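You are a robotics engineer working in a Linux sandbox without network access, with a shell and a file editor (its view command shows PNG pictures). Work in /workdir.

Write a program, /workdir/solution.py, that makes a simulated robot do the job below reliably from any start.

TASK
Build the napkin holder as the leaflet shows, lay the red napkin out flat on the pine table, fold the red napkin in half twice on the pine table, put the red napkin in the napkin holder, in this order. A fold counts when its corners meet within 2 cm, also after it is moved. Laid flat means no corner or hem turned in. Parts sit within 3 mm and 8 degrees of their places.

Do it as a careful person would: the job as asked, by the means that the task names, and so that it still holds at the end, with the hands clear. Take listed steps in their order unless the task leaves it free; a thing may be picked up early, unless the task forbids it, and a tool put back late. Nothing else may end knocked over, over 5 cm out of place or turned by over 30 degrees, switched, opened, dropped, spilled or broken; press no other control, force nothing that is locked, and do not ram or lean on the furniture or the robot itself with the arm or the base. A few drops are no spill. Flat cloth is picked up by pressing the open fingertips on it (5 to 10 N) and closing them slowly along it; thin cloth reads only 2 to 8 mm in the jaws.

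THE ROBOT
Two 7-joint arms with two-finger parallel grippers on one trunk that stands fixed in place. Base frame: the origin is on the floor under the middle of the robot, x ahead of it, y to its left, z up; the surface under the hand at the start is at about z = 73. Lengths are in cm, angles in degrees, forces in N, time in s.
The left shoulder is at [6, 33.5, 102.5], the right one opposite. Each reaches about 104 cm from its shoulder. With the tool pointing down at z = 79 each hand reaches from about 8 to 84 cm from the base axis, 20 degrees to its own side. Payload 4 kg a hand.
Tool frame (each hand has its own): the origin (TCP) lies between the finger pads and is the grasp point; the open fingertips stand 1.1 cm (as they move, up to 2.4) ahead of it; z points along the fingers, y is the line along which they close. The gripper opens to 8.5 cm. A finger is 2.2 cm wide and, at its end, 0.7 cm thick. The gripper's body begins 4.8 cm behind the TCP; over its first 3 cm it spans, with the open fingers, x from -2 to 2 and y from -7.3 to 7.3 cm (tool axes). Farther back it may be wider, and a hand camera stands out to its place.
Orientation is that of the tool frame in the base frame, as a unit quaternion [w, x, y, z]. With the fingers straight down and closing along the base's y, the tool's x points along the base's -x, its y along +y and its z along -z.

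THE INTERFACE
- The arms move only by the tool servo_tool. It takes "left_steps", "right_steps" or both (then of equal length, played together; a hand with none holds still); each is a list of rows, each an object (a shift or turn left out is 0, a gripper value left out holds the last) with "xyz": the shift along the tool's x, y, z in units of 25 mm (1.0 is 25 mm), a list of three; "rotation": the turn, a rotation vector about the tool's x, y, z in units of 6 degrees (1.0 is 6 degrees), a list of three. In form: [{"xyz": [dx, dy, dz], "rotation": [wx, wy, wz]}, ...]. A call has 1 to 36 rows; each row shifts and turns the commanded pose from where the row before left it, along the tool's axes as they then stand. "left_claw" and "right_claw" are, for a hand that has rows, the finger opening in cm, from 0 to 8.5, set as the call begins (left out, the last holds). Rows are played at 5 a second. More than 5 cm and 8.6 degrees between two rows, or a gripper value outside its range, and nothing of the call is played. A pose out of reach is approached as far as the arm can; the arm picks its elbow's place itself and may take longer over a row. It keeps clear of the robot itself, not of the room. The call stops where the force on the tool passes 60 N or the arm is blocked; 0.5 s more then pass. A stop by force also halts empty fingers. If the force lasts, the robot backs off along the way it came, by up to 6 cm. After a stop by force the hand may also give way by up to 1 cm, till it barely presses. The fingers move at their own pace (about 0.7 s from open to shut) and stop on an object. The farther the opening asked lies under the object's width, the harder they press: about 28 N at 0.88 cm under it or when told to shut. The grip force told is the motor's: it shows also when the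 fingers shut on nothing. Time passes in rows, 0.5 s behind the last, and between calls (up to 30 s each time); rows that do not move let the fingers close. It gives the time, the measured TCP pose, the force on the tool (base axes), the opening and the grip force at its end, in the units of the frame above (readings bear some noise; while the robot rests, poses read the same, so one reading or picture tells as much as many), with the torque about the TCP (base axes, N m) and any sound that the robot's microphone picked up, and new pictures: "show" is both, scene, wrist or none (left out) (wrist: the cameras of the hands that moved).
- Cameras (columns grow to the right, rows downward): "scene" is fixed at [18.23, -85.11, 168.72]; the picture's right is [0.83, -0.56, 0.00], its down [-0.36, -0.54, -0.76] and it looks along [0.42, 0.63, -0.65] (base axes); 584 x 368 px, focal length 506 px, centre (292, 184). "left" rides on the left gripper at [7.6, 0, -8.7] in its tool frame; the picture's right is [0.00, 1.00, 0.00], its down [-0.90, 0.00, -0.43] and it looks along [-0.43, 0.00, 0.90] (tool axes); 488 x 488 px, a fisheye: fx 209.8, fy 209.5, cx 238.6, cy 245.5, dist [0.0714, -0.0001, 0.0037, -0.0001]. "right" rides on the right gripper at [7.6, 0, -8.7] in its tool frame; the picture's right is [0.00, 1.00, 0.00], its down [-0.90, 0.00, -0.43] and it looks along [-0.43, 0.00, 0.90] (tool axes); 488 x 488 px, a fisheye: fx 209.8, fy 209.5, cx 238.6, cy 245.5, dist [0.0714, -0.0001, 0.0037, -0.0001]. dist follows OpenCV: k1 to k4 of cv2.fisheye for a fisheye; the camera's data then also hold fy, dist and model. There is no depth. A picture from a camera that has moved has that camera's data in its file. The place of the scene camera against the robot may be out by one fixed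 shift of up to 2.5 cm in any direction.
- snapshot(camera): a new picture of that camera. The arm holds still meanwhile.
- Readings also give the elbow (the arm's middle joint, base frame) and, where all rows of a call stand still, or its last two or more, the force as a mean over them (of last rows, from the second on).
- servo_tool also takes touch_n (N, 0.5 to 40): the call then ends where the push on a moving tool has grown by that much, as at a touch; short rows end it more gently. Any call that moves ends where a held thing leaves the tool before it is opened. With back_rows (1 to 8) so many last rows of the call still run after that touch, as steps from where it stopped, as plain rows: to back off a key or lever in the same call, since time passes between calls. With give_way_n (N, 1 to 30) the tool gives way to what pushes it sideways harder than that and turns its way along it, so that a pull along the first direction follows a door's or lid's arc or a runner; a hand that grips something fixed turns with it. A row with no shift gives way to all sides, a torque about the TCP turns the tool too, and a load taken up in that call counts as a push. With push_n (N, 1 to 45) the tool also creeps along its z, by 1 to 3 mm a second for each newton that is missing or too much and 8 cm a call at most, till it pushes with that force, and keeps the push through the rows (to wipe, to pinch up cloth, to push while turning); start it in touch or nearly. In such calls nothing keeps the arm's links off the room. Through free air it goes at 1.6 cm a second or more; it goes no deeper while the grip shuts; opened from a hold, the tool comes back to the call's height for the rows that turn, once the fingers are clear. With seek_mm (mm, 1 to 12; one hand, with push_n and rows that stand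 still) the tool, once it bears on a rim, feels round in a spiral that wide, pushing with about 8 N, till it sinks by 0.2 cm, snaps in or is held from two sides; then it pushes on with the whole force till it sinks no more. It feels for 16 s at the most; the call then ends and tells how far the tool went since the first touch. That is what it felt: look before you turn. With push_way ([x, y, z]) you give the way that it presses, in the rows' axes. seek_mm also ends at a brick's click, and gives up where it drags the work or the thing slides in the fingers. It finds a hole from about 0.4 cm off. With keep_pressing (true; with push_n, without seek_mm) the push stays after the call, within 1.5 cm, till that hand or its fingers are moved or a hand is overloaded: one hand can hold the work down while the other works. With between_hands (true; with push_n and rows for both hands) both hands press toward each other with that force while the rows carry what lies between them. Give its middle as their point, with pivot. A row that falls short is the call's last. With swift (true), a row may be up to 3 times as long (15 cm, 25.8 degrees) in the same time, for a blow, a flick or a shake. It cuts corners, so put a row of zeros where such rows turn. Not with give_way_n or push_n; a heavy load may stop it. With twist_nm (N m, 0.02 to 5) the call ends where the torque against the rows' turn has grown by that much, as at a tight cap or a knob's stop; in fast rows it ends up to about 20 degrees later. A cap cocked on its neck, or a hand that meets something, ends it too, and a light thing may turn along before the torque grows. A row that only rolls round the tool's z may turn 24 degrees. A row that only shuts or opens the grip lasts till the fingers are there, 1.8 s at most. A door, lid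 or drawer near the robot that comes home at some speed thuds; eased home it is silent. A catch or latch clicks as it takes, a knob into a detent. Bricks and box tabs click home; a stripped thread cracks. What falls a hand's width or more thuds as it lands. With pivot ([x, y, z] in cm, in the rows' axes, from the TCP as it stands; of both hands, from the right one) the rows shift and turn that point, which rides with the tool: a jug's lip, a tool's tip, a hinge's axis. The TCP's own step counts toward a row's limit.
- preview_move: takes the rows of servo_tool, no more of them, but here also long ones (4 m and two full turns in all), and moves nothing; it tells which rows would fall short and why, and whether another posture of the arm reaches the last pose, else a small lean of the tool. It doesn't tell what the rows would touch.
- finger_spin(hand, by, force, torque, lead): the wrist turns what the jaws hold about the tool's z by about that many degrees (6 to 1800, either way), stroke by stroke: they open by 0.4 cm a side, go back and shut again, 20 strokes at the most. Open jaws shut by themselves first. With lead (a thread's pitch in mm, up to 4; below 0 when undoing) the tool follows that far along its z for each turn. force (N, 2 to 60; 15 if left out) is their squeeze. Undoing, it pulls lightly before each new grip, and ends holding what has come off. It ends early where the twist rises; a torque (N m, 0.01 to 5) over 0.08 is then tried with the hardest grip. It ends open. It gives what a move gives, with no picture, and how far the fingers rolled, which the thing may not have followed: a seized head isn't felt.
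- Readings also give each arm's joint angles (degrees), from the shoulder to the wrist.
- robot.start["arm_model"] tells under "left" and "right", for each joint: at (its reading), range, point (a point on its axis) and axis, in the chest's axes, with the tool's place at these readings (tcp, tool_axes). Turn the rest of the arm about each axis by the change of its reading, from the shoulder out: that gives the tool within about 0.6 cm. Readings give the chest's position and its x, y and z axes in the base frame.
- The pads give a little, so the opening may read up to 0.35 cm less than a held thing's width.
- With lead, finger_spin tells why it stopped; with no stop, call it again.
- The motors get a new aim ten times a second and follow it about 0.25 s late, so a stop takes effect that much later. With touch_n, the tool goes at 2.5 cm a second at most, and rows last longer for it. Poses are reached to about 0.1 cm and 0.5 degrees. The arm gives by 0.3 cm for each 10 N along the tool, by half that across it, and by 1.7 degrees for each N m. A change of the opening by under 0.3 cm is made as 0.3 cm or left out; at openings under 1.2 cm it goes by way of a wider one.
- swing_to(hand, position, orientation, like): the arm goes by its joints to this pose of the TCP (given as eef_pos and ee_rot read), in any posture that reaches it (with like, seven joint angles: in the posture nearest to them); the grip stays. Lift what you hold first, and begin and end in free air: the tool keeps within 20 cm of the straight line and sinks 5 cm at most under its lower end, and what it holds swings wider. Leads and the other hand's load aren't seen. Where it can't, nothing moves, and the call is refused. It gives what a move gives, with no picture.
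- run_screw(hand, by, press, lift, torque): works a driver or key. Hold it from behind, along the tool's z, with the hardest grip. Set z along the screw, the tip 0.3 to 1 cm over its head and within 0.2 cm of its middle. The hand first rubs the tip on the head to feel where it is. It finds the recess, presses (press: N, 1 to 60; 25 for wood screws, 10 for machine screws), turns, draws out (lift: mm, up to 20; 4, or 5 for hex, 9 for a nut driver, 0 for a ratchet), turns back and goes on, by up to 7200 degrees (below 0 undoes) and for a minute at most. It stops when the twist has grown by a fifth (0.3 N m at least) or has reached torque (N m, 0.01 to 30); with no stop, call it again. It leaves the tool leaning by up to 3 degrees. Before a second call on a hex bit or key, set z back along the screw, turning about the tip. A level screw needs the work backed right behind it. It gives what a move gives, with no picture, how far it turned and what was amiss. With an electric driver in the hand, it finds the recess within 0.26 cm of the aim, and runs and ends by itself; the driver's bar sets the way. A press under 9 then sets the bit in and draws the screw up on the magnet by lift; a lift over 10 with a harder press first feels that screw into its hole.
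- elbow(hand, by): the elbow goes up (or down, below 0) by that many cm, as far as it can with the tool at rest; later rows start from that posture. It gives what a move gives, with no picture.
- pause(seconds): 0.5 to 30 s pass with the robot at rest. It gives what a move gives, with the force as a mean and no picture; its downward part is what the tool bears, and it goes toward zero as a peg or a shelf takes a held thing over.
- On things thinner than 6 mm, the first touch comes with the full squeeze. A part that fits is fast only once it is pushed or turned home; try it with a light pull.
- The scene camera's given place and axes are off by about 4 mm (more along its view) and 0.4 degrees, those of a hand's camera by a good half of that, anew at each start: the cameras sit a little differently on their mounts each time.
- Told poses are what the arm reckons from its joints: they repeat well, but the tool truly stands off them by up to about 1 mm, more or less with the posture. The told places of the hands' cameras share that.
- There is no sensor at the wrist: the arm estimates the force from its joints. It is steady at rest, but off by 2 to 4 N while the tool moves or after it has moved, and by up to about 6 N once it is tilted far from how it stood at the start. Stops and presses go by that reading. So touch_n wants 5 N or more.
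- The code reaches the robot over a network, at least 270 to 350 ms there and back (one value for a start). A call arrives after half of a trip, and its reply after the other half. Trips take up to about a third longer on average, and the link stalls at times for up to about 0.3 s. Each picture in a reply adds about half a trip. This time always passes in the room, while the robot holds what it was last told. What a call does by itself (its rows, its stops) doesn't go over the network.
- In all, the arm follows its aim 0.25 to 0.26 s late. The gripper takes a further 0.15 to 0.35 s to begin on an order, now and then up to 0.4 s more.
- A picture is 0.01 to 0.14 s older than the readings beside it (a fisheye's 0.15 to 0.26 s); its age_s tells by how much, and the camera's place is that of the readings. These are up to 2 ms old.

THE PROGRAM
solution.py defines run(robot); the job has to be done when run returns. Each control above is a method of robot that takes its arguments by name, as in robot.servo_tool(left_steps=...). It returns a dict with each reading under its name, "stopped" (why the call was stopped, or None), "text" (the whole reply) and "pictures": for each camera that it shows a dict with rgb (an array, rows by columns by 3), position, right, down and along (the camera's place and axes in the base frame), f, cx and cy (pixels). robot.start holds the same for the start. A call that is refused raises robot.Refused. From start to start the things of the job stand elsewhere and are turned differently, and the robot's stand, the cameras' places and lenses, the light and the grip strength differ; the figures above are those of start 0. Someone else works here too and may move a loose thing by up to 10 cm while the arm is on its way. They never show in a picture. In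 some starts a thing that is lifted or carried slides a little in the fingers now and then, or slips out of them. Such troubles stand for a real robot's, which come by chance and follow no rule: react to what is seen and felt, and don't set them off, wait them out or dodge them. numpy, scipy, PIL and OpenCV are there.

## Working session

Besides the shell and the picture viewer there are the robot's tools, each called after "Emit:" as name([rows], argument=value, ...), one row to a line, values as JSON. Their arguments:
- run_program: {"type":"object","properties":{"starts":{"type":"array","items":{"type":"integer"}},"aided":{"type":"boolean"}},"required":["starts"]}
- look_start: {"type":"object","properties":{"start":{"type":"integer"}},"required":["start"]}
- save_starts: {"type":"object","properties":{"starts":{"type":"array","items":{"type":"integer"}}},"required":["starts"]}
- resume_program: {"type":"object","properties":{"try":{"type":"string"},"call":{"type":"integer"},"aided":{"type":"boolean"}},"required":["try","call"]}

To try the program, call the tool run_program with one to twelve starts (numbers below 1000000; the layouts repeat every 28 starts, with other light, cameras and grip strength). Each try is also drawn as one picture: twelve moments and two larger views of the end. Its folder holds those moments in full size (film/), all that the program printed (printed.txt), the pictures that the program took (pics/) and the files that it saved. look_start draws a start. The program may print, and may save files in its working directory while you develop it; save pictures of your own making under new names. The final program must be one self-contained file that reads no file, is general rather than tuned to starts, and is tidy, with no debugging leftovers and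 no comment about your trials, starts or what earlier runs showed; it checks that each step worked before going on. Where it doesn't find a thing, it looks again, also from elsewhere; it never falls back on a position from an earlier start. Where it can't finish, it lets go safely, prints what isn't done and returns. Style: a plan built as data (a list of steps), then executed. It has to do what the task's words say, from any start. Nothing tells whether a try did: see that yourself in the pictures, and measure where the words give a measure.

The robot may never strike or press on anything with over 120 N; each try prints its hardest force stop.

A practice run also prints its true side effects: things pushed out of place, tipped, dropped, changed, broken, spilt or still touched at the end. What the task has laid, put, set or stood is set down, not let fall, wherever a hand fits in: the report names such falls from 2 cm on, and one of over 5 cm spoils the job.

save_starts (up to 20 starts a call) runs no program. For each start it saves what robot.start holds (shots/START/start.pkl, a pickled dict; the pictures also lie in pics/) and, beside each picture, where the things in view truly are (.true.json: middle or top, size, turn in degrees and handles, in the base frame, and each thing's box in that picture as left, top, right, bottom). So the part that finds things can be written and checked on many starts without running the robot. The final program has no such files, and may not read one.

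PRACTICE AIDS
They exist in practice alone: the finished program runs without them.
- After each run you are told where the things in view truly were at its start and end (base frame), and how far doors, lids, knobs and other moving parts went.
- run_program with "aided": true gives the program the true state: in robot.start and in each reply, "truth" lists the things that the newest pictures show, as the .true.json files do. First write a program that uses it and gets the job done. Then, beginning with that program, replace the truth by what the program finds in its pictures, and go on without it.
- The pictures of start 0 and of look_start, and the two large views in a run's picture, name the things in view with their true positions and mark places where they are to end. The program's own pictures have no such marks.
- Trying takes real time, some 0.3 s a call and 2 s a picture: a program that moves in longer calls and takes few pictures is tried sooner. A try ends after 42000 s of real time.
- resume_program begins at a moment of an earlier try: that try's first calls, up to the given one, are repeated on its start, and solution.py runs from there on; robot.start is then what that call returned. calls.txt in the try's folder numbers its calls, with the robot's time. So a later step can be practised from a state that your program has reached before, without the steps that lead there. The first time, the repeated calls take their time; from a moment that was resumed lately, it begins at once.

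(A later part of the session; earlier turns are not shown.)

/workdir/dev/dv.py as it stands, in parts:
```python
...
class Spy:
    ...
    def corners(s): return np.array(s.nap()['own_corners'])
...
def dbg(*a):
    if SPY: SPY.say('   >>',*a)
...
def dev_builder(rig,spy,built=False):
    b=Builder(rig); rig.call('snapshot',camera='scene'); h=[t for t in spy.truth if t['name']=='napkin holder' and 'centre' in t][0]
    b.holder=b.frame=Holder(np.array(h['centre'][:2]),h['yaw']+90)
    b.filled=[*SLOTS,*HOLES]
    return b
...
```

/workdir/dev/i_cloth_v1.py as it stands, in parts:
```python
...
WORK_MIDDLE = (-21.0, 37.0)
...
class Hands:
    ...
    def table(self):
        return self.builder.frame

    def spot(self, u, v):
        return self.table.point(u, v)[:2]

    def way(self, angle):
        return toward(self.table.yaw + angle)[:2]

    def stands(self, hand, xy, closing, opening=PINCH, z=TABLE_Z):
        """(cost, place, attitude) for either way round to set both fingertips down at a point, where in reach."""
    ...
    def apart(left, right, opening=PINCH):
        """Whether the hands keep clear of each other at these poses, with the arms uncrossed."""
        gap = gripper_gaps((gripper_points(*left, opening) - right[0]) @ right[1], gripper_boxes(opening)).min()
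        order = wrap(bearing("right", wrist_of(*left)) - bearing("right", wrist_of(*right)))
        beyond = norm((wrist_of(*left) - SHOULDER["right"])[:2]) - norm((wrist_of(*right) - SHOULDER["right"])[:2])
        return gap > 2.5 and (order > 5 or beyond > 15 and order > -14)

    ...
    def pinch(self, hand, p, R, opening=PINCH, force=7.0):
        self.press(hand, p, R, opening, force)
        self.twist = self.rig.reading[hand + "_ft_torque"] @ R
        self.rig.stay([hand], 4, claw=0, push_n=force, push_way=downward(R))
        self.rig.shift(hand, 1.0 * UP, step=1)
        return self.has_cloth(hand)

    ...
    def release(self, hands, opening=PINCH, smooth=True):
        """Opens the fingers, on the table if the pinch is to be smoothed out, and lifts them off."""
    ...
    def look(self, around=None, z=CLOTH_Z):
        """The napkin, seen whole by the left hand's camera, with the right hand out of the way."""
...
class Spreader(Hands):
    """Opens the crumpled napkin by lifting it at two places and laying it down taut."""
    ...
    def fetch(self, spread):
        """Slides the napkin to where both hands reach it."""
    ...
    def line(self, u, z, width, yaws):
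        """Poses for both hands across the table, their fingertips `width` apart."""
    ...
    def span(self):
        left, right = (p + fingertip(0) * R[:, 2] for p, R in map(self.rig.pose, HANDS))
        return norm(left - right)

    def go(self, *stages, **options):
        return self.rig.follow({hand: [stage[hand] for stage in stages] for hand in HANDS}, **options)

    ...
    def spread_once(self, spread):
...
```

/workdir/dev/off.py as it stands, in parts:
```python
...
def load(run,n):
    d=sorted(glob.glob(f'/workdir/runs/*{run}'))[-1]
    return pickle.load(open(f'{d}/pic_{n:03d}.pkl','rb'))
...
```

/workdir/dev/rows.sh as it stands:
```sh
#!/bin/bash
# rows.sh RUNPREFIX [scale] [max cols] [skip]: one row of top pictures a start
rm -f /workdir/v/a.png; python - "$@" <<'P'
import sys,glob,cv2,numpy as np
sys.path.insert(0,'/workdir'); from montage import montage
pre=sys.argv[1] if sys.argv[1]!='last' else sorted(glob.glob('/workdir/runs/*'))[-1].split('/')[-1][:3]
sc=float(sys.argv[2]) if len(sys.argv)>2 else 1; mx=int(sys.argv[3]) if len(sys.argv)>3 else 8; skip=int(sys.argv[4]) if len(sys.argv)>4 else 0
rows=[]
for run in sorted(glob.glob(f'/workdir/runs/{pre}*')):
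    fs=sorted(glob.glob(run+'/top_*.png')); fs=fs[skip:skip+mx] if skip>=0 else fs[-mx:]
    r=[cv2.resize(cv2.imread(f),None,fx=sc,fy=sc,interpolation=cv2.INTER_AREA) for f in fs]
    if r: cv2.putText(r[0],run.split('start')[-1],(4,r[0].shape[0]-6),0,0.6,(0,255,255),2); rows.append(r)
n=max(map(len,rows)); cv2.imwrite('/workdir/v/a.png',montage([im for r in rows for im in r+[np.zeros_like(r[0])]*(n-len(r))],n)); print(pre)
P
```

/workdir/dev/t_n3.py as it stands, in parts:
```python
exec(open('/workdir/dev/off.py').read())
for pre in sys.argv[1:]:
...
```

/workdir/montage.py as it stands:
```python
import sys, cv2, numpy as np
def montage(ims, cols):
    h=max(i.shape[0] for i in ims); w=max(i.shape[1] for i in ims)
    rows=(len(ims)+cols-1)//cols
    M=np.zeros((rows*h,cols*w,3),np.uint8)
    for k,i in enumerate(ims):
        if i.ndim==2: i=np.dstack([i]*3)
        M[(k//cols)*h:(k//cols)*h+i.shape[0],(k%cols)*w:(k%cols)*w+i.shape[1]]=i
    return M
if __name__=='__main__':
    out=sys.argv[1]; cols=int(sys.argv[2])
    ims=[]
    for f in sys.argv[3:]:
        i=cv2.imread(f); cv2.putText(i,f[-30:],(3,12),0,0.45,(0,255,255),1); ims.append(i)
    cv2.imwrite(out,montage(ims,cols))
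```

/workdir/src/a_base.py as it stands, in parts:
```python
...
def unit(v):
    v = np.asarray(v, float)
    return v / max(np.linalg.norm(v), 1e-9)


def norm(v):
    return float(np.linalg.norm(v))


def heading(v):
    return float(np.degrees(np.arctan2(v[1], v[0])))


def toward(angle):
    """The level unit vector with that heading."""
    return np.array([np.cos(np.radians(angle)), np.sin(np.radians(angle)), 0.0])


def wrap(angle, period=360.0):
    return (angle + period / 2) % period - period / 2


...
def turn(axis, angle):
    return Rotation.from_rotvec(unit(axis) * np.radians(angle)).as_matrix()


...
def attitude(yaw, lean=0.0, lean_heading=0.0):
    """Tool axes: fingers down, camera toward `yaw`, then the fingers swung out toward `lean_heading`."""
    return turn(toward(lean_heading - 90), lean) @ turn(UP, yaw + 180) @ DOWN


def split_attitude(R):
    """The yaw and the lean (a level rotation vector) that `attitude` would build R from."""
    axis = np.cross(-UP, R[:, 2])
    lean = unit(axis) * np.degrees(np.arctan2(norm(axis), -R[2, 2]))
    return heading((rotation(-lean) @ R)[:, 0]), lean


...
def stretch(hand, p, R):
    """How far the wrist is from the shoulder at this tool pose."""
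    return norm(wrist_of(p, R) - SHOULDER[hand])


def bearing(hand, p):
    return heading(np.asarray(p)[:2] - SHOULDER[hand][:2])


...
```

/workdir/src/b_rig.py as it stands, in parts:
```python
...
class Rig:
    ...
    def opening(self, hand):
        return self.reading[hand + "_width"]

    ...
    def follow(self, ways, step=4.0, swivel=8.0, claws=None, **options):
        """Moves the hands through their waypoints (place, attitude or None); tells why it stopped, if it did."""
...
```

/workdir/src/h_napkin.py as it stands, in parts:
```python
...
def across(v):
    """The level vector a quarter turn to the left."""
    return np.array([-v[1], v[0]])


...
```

View /workdir/v/a.png

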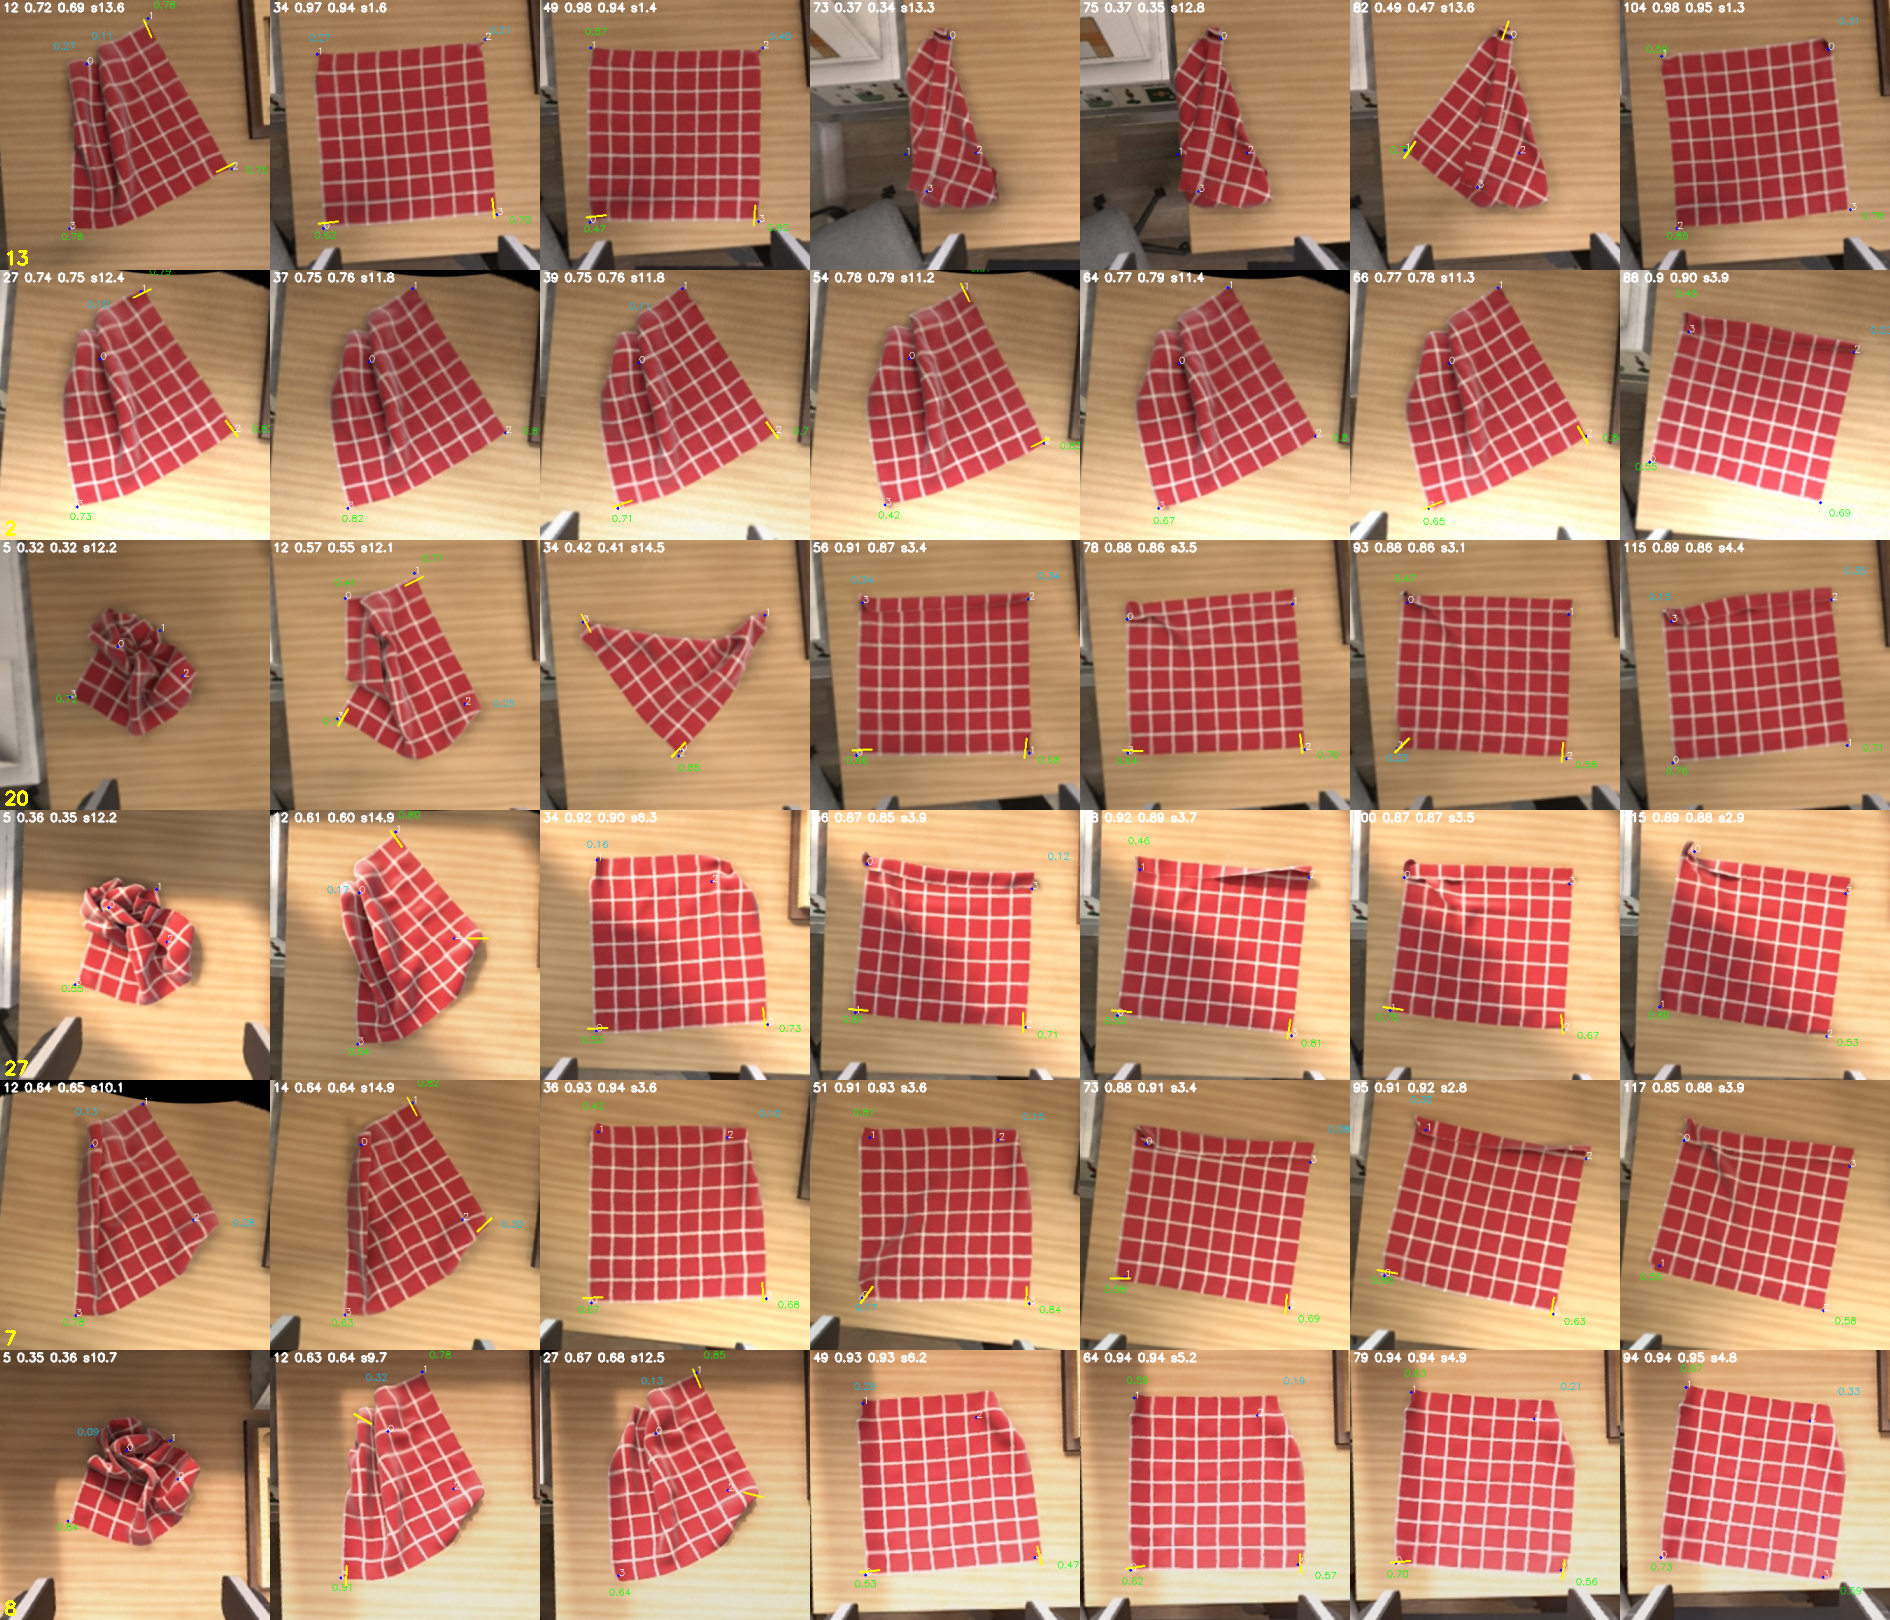

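```bash
cd /workdir; grep -n "def smooth_out" -A22 dev/i_cloth_v1.py | head -40; python - <<'P'
import pickle,glob
s=pickle.load(open(sorted(glob.glob('/workdir/shots/*/start.pkl'))[0],'rb'))
for h in ('left','right'):
    m=s['arm_model'][h]
    print(h,[j['range'] for j in (m['joints'] if 'joints' in m else m)])
P
cat > solution.py <<'P'
exec(open('/workdir/dev/off.py').read())
import os,random
START=int(os.getcwd().split('start')[-1]); random.seed(START)
GR={'a1':(2.6,1.0,0),'a2':(5.2,1.0,0),'a3':(7.8,1.0,0),'x1':(1.0,2.6,1),'x2':(1.0,5.2,1)}
def run(robot):
    global SPY
    SPY=spy=Spy(robot); rig=Rig(spy); b=dev_builder(rig,spy)
    rig.follow({'left':[PARK['left']],'right':[([50,-15,99],attitude(15,15,15))]})
    s=Spreader(rig,b)
    def errs():
        c=spy.corners(); k=min(range(4),key=lambda k:(c[k]+c[k-1])[:2]@s.way(0)); i,j=(k,k-1) if (c[k]-c[k-1])[:2]@s.way(90)>0 else (k-1,k)
        w=unit((c[i]-c[j])[:2]); n=-across(w); m=(c[i]+c[j])[:2]/2; out=[]
        for q,sd in ((c[(j+2)%4],1),(c[(i+2)%4],-1)):
            e=m+SIDE*n+sd*SIDE/2*w-q[:2]; out.append([round(e@n,1),round(sd*e@w,1),round(q[2]-73.1,1)])
        return out,round(norm(c[i]-c[j]),1)
    def one(L,w,g,rel,length=SIDE):
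        a,d,x=GR[g]; n=across(w)   # w: from left-hand corner to right-hand corner; n outward
        H={'left':L+a*w-d*n,'right':L+(length-a)*w-d*n}; spin=wrap(s.table.yaw-heading(n)); opts=[]
        for h,sd in zip(HANDS,(90,-90)):
            mid=bearing(h,s.spot(*WORK_MIDDLE)+12*s.way(sd))
            opts.append([(c+(r/90)**2,(p,R),mid+np.clip(r,-140,140)) for c,p,R in s.stands(h,H[h],n if x else w,4.4) for r in [wrap(split_attitude(R)[0]-mid)+spin]])
        plans=[(l[0]+r[0],l,r) for l,r in itertools.product(*opts) if s.apart(l[1],r[1])]
        if not plans: dbg('noplan',g); return None
        _,l,r=min(plans,key=lambda p:p[0]); yaws={'left':l[2],'right':r[2]}
        if not (s.pinch('left',*l[1],4.4,8) and s.pinch('right',*r[1],4.4,8)):
            dbg('miss',g); s.release(HANDS,4.4,smooth=False); return None
        ws=[rig.opening(h) for h in HANDS]; full=s.span()-0.3
        c=(H['left']+H['right'])/2; st=[]
        for t in np.linspace(0.2,1,5):
            dn=toward(heading(n)+spin*max(t-0.4,0)/0.6+90)[:2]; cc=c+(s.spot(-30,37)-c)*t; st.append({})
            for h,sd in zip(HANDS,(1,-1)):
                q=at(cc+sd*dn*full/2,74+33*min(t/0.6,1))
                for lean in range(0,64,2):
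                    R=turn((0,1,0),np.clip(2*(30-q[0]),0,25))@attitude(yaws[h]-spin*(1-max(t-0.4,0)/0.6),lean,bearing(h,q)); st[-1][h]=(q-2.45*R[:,2],R)
                    if stretch(h,*st[-1][h])<70.3: break
        st1=s.go(*st,step=2.5)
        st2=s.go(*(s.line(u,z,full,yaws) for u,z in ((-45,107),(-45,82))),step=2.5)
        st3=s.go(*(s.line(u,z,full,yaws) for u,z in ((-38,78),(-5,76.3),(-7 if x else -5,73.7))),step=2.0)
        s.release(HANDS,5.0 if rel else 3.5,smooth=bool(rel))
        return ws,[x[:12] for x in (st1,st2,st3) if x]
    sp=s.look(s.spot(8,34)); s.fetch(sp); sp=s.look()
    c=spy.corners()[:,:2]; one(c[1],unit(c[2]-c[1]),'a2',1); sp=s.look(); dbg('RES first',errs())
    todo=[(g,r) for g in GR for r in (0,1)]; random.shuffle(todo)
    for g,rel in todo+todo[:4]:
        if sp.area<0.8*SIDE**2: s.spread_once(sp); sp=s.look(); continue
        sq=sp.square; L=max(sq,key=lambda q:q@s.way(-45)); Rr=max(sq,key=lambda q:q@s.way(-135)); before=errs()[0][1]
        res=one(L,unit(Rr-L),g,rel); sp=s.look()
        if res: dbg('RES',g,rel,spy.n,'before',before,'after',*errs(),*res)
P
```

```text
231:    def smooth_out(self):
232-        """Opens one pinch after the other on the table, drawing the cloth between the hands straight."""
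233-        rig = self.rig
234-        for hand in HANDS:
235-            other = OTHER[hand]
236-            rig.stay([other], 3, push_n=9.0, push_way=downward(rig.pose(other)[1]), keep_pressing=True)
237-            rig.stay([hand], 3, push_n=4.0, push_way=downward(rig.pose(hand)[1]))
238-            p, R = rig.pose(hand)
239-            rig.move(hand, p + 2.4 * at(unit((p - rig.place(other))[:2]), 0), step=0.35, claw=PINCH + 0.3, push_n=4.0,
240-                     push_way=downward(R))
241-        self.rise(HANDS)
242-
243-    def spread_once(self, spread):
244-        fine = spread.area > 0.7 * SIDE ** 2
245-        pairs = self.pairs(spread, fine)
246-        far = norm(spread.middle - self.spot(*WORK_MIDDLE)) > 10
247-        for promise, pair in pairs[:60]:
248-            if far and promise < pairs[0][0] - 0.2:
249-                break
250-            if plan := self.plan_pair(spread, pair):
251-                dbg('pair', round(promise, 2), round(pairs[0][0], 2), [(np.round(h.point, 1).tolist(), round(h.worth, 2)) for h in pair], plan[1], fine)
252-                dbg_pair(pair)
253-                return self.lay_from(*plan)Traceback (most recent call last):
  File "<stdin>", line 5, in <module>
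TypeError: string indices must be integers, not 'str'
```

Emit:
run_program(starts=[2,13,22,41], aided=true)

```text
start 2: the program ran to its end; ended at 182 s after 91 calls; force stops 0; side effects: none; picture: runs/033_start2/film.png
truly, at the start (base frame, cm): napkin holder middle [66.6, -3.2, 75.0], turned -95.0 degrees; long picket fence middle [68.8, -38.4, 75.1], turned 155.0 degrees; long picket fence middle [72.0, -26.5, 76.3], turned -95.0 degrees; long picket fence middle [62.9, -23.1, 76.3], turned -149.0 degrees; turned green tree middle [76.7, -29.4, 77.4], turned 173.0 degrees; turned green tree middle [58.9, -40.7, 74.3], turned -136.0 degrees; turned green tree middle [54.4, -19.4, 77.4], turned -122.0 degrees; turned green tree middle [54.9, -27.3, 77.4], turned 177.0 degrees; red napkin middle [85.5, 27.2, 74.5], its own corners [[88.8, 30.2, 73.1], [92.7, 23.7, 73.5], [87.0, 14.4, 73.2], [76.0, 36.8, 73.1]], 35% lying open; pine table top [62.4, -24.5, 73.0], turned -95.0 degrees; napkin holder top [66.6, -3.2, 75.8], turned -95.0 degrees; brown project board middle [65.9, -11.4, 73.6], turned -95.0 degrees
truly, at the end (base frame, cm): napkin holder middle [66.6, -3.2, 75.0], turned -95.0 degrees; long picket fence middle [68.8, -38.4, 75.1], turned 155.0 degrees; long picket fence middle [72.0, -26.5, 76.3], turned -95.0 degrees; long picket fence middle [62.9, -23.1, 76.3], turned -149.0 degrees; turned green tree middle [76.7, -29.4, 77.4], turned 173.0 degrees; turned green tree middle [58.9, -40.7, 74.3], turned -136.0 degrees; turned green tree middle [54.4, -19.4, 77.4], turned -122.0 degrees; turned green tree middle [54.9, -27.3, 77.4], turned 177.0 degrees; red napkin middle [52.1, 34.4, 73.2], its own corners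 [[36.5, 49.9, 73.6], [63.2, 42.4, 73.1], [67.6, 20.1, 73.4], [37.6, 18.9, 73.1]], 92% lying open; pine table top [62.4, -24.5, 73.0], turned -95.0 degrees; napkin holder top [66.6, -3.2, 75.8], turned -95.0 degrees; brown project board middle [65.9, -11.4, 73.6], turned -95.0 degrees

start 13: the program ran to its end; ended at 230 s after 96 calls; force stops 0; side effects: none; picture: runs/033_start13/film.png
truly, at the start (base frame, cm): napkin holder middle [68.1, 1.0, 75.0], turned -86.0 degrees; long picket fence middle [82.3, -20.7, 76.3], turned -86.0 degrees; long picket fence middle [77.1, -21.1, 76.3], turned -86.0 degrees; long picket fence middle [74.5, -25.5, 76.3], turned 94.0 degrees; turned green tree middle [65.5, -20.2, 77.4], turned -90.0 degrees; turned green tree middle [67.0, -34.7, 76.2], turned 32.0 degrees; turned green tree middle [49.7, -24.0, 76.2], turned 84.0 degrees; turned green tree middle [55.5, -24.8, 77.4], turned -120.0 degrees; red napkin middle [73.9, 31.5, 74.4], its own corners [[77.2, 34.8, 73.1], [81.8, 27.8, 73.8], [73.1, 17.2, 73.2], [64.8, 41.3, 73.1]], 36% lying open; pine table top [66.6, -20.4, 73.0], turned -86.0 degrees; napkin holder top [68.1, 1.0, 75.8], turned -86.0 degrees; brown project board middle [68.7, -7.2, 73.6], turned -86.0 degrees
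truly, at the end (base frame, cm): napkin holder middle [68.1, 1.0, 75.0], turned -86.0 degrees; long picket fence middle [82.3, -20.7, 76.3], turned -86.0 degrees; long picket fence middle [77.1, -21.1, 76.3], turned -86.0 degrees; long picket fence middle [74.5, -25.5, 76.3], turned 94.0 degrees; turned green tree middle [65.5, -20.2, 77.4], turned -90.0 degrees; turned green tree middle [67.0, -34.7, 76.2], turned 32.0 degrees; turned green tree middle [49.7, -24.0, 76.2], turned 84.0 degrees; turned green tree middle [55.5, -24.8, 77.4], turned -120.0 degrees; red napkin middle [47.0, 36.5, 73.2], its own corners [[64.3, 23.4, 73.1], [33.6, 19.2, 73.1], [29.9, 50.5, 73.1], [60.1, 47.7, 73.1]], 92% lying open; pine table top [66.6, -20.4, 73.0], turned -86.0 degrees; napkin holder top [68.1, 1.0, 75.8], turned -86.0 degrees; brown project board middle [68.7, -7.2, 73.6], turned -86.0 degrees

start 22: the program ran to its end; ended at 255 s after 120 calls; force stops 0; side effects: none; picture: runs/033_start22/film.png
truly, at the start (base frame, cm): napkin holder middle [72.1, -11.5, 75.0], turned -94.0 degrees; long picket fence middle [66.9, -38.8, 76.3], turned 118.0 degrees; long picket fence middle [78.9, -30.6, 76.3], turned -1.0 degrees; long picket fence middle [76.9, -46.9, 73.6], turned 162.0 degrees; turned green tree middle [73.8, -35.1, 77.4], turned -111.0 degrees; turned green tree middle [66.1, -46.8, 76.2], turned 56.0 degrees; turned green tree middle [54.0, -23.2, 76.2], turned 72.0 degrees; turned green tree middle [50.8, -31.0, 76.2], turned -42.0 degrees; red napkin middle [88.5, 22.4, 74.4], its own corners [[91.2, 25.4, 73.0], [95.7, 18.2, 73.4], [91.0, 9.9, 73.3], [78.3, 32.1, 73.2]], 34% lying open; pine table top [67.3, -32.5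, 73.0], turned -94.0 degrees; napkin holder top [72.1, -11.5, 75.8], turned -94.0 degrees; brown project board middle [71.4, -19.8, 73.6], turned -94.0 degrees
truly, at the end (base frame, cm): napkin holder middle [72.1, -11.5, 75.0], turned -94.0 degrees; long picket fence middle [66.9, -38.8, 76.3], turned 118.0 degrees; long picket fence middle [78.9, -30.6, 76.3], turned -1.0 degrees; long picket fence middle [76.9, -46.9, 73.6], turned 162.0 degrees; turned green tree middle [73.8, -35.1, 77.4], turned -111.0 degrees; turned green tree middle [66.1, -46.8, 76.2], turned 56.0 degrees; turned green tree middle [54.0, -23.2, 76.2], turned 72.0 degrees; turned green tree middle [50.8, -31.0, 76.2], turned -42.0 degrees; red napkin middle [56.4, 26.8, 73.1], its own corners [[40.5, 11.9, 73.4], [42.2, 43.1, 73.1], [72.2, 40.0, 73.5], [69.7, 14.4, 73.1]], 95% lying open; pine table top [67.3, -32.5, 73.0], turned -94.0 degrees; napkin holder top [72.1, -11.5, 75.8], turned -94.0 degrees; brown project board middle [71.4, -19.8, 73.6], turned -94.0 degrees

start 41: the program ran to its end; ended at 109 s after 61 calls; force stops 0; side effects: none; picture: runs/033_start41/film.png
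truly, at the start (base frame, cm): napkin holder middle [68.1, 1.0, 75.0], turned -86.0 degrees; long picket fence middle [82.3, -20.7, 76.3], turned -86.0 degrees; long picket fence middle [77.1, -21.1, 76.3], turned -86.0 degrees; long picket fence middle [74.5, -25.5, 76.3], turned 94.0 degrees; turned green tree middle [65.5, -20.2, 77.4], turned -90.0 degrees; turned green tree middle [67.0, -34.7, 76.2], turned 32.0 degrees; turned green tree middle [49.7, -24.0, 76.2], turned 84.0 degrees; turned green tree middle [55.5, -24.8, 77.4], turned -120.0 degrees; red napkin middle [73.9, 31.5, 74.4], its own corners [[77.2, 34.8, 73.1], [81.8, 27.8, 73.8], [73.1, 17.2, 73.2], [64.8, 41.3, 73.1]], 36% lying open; pine table top [66.6, -20.4, 73.0], turned -86.0 degrees; napkin holder top [68.1, 1.0, 75.8], turned -86.0 degrees; brown project board middle [68.7, -7.2, 73.6], turned -86.0 degrees
truly, at the end (base frame, cm): napkin holder middle [68.1, 1.0, 75.0], turned -86.0 degrees; long picket fence middle [82.3, -20.7, 76.3], turned -86.0 degrees; long picket fence middle [77.1, -21.1, 76.3], turned -86.0 degrees; long picket fence middle [74.5, -25.5, 76.3], turned 94.0 degrees; turned green tree middle [65.5, -20.2, 77.4], turned -90.0 degrees; turned green tree middle [67.0, -34.7, 76.2], turned 32.0 degrees; turned green tree middle [49.7, -24.0, 76.2], turned 84.0 degrees; turned green tree middle [55.5, -24.8, 77.4], turned -120.0 degrees; red napkin middle [47.2, 37.7, 73.2], its own corners [[30.6, 51.8, 73.1], [60.4, 53.7, 73.1], [64.5, 24.6, 73.2], [33.7, 20.7, 73.1]], 94% lying open; pine table top [66.6, -20.4, 73.0], turned -86.0 degrees; napkin holder top [68.1, 1.0, 75.8], turned -86.0 degrees; brown project board middle [68.7, -7.2, 73.6], turned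 -86.0 degrees
```

```bash
cd /workdir; dev/rows.sh last 0.42 12 3; grep -h 'RES\|miss\|noplan' runs/033*/log.txt | sed 's/np.float64//g; s/[()]//g; s/   >> //' | sort | cut -c1-150
```

```text
033
RES a2 0 84 before [0.5, 0.3, 0.0] after [[1.5, 6.2, 0.0], [0.2, 0.4, 0.0]] 31.5 [0.24, 0.2] []
RES a2 1 110 before [0.6, 0.4, 0.1] after [[1.1, 1.4, 0.4], [2.2, 4.1, 0.0]] 31.2 [0.2, 0.23] []
RES a2 1 54 before [0.2, 0.4, 0.0] after [[-0.2, 1.4, 0.0], [0.5, 0.3, 0.0]] 31.3 [0.17, 0.2] []
RES a2 1 69 before [0.8, 3.0, 0.1] after [[4.8, 8.5, 0.0], [1.2, 0.2, 0.3]] 31.0 [0.16, 0.43] []
RES first [[1.4, 1.0, 0.0], [0.2, 0.8, 0.1]], 31.3
RES first [[2.8, 2.6, 0.0], [0.2, 0.4, 0.0]], 31.4
RES first [[7.6, 14.8, 0.0], [0.7, 4.1, 0.0]], 31.2
RES first [[7.9, 14.9, 0.0], [0.5, 3.8, 0.0]], 31.5
noplan a1
noplan a1
noplan a1
noplan a1
noplan a1
noplan a1
noplan a1
noplan a1
noplan a1
noplan a1
noplan a2
noplan a2
noplan a2
noplan a2
noplan a2
noplan a2
noplan a2
noplan a2
noplan a2
noplan a3
noplan a3
noplan a3
noplan a3
noplan a3
noplan a3
noplan a3
noplan a3
noplan a3
noplan x1
noplan x1
noplan x1
noplan x1
noplan x1
noplan x1
noplan x1
noplan x1
noplan x1
noplan x2
noplan x2
noplan x2
noplan x2
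noplan x2
noplan x2
noplan x2
noplan x2
noplan x2
noplan x2
noplan x2
```

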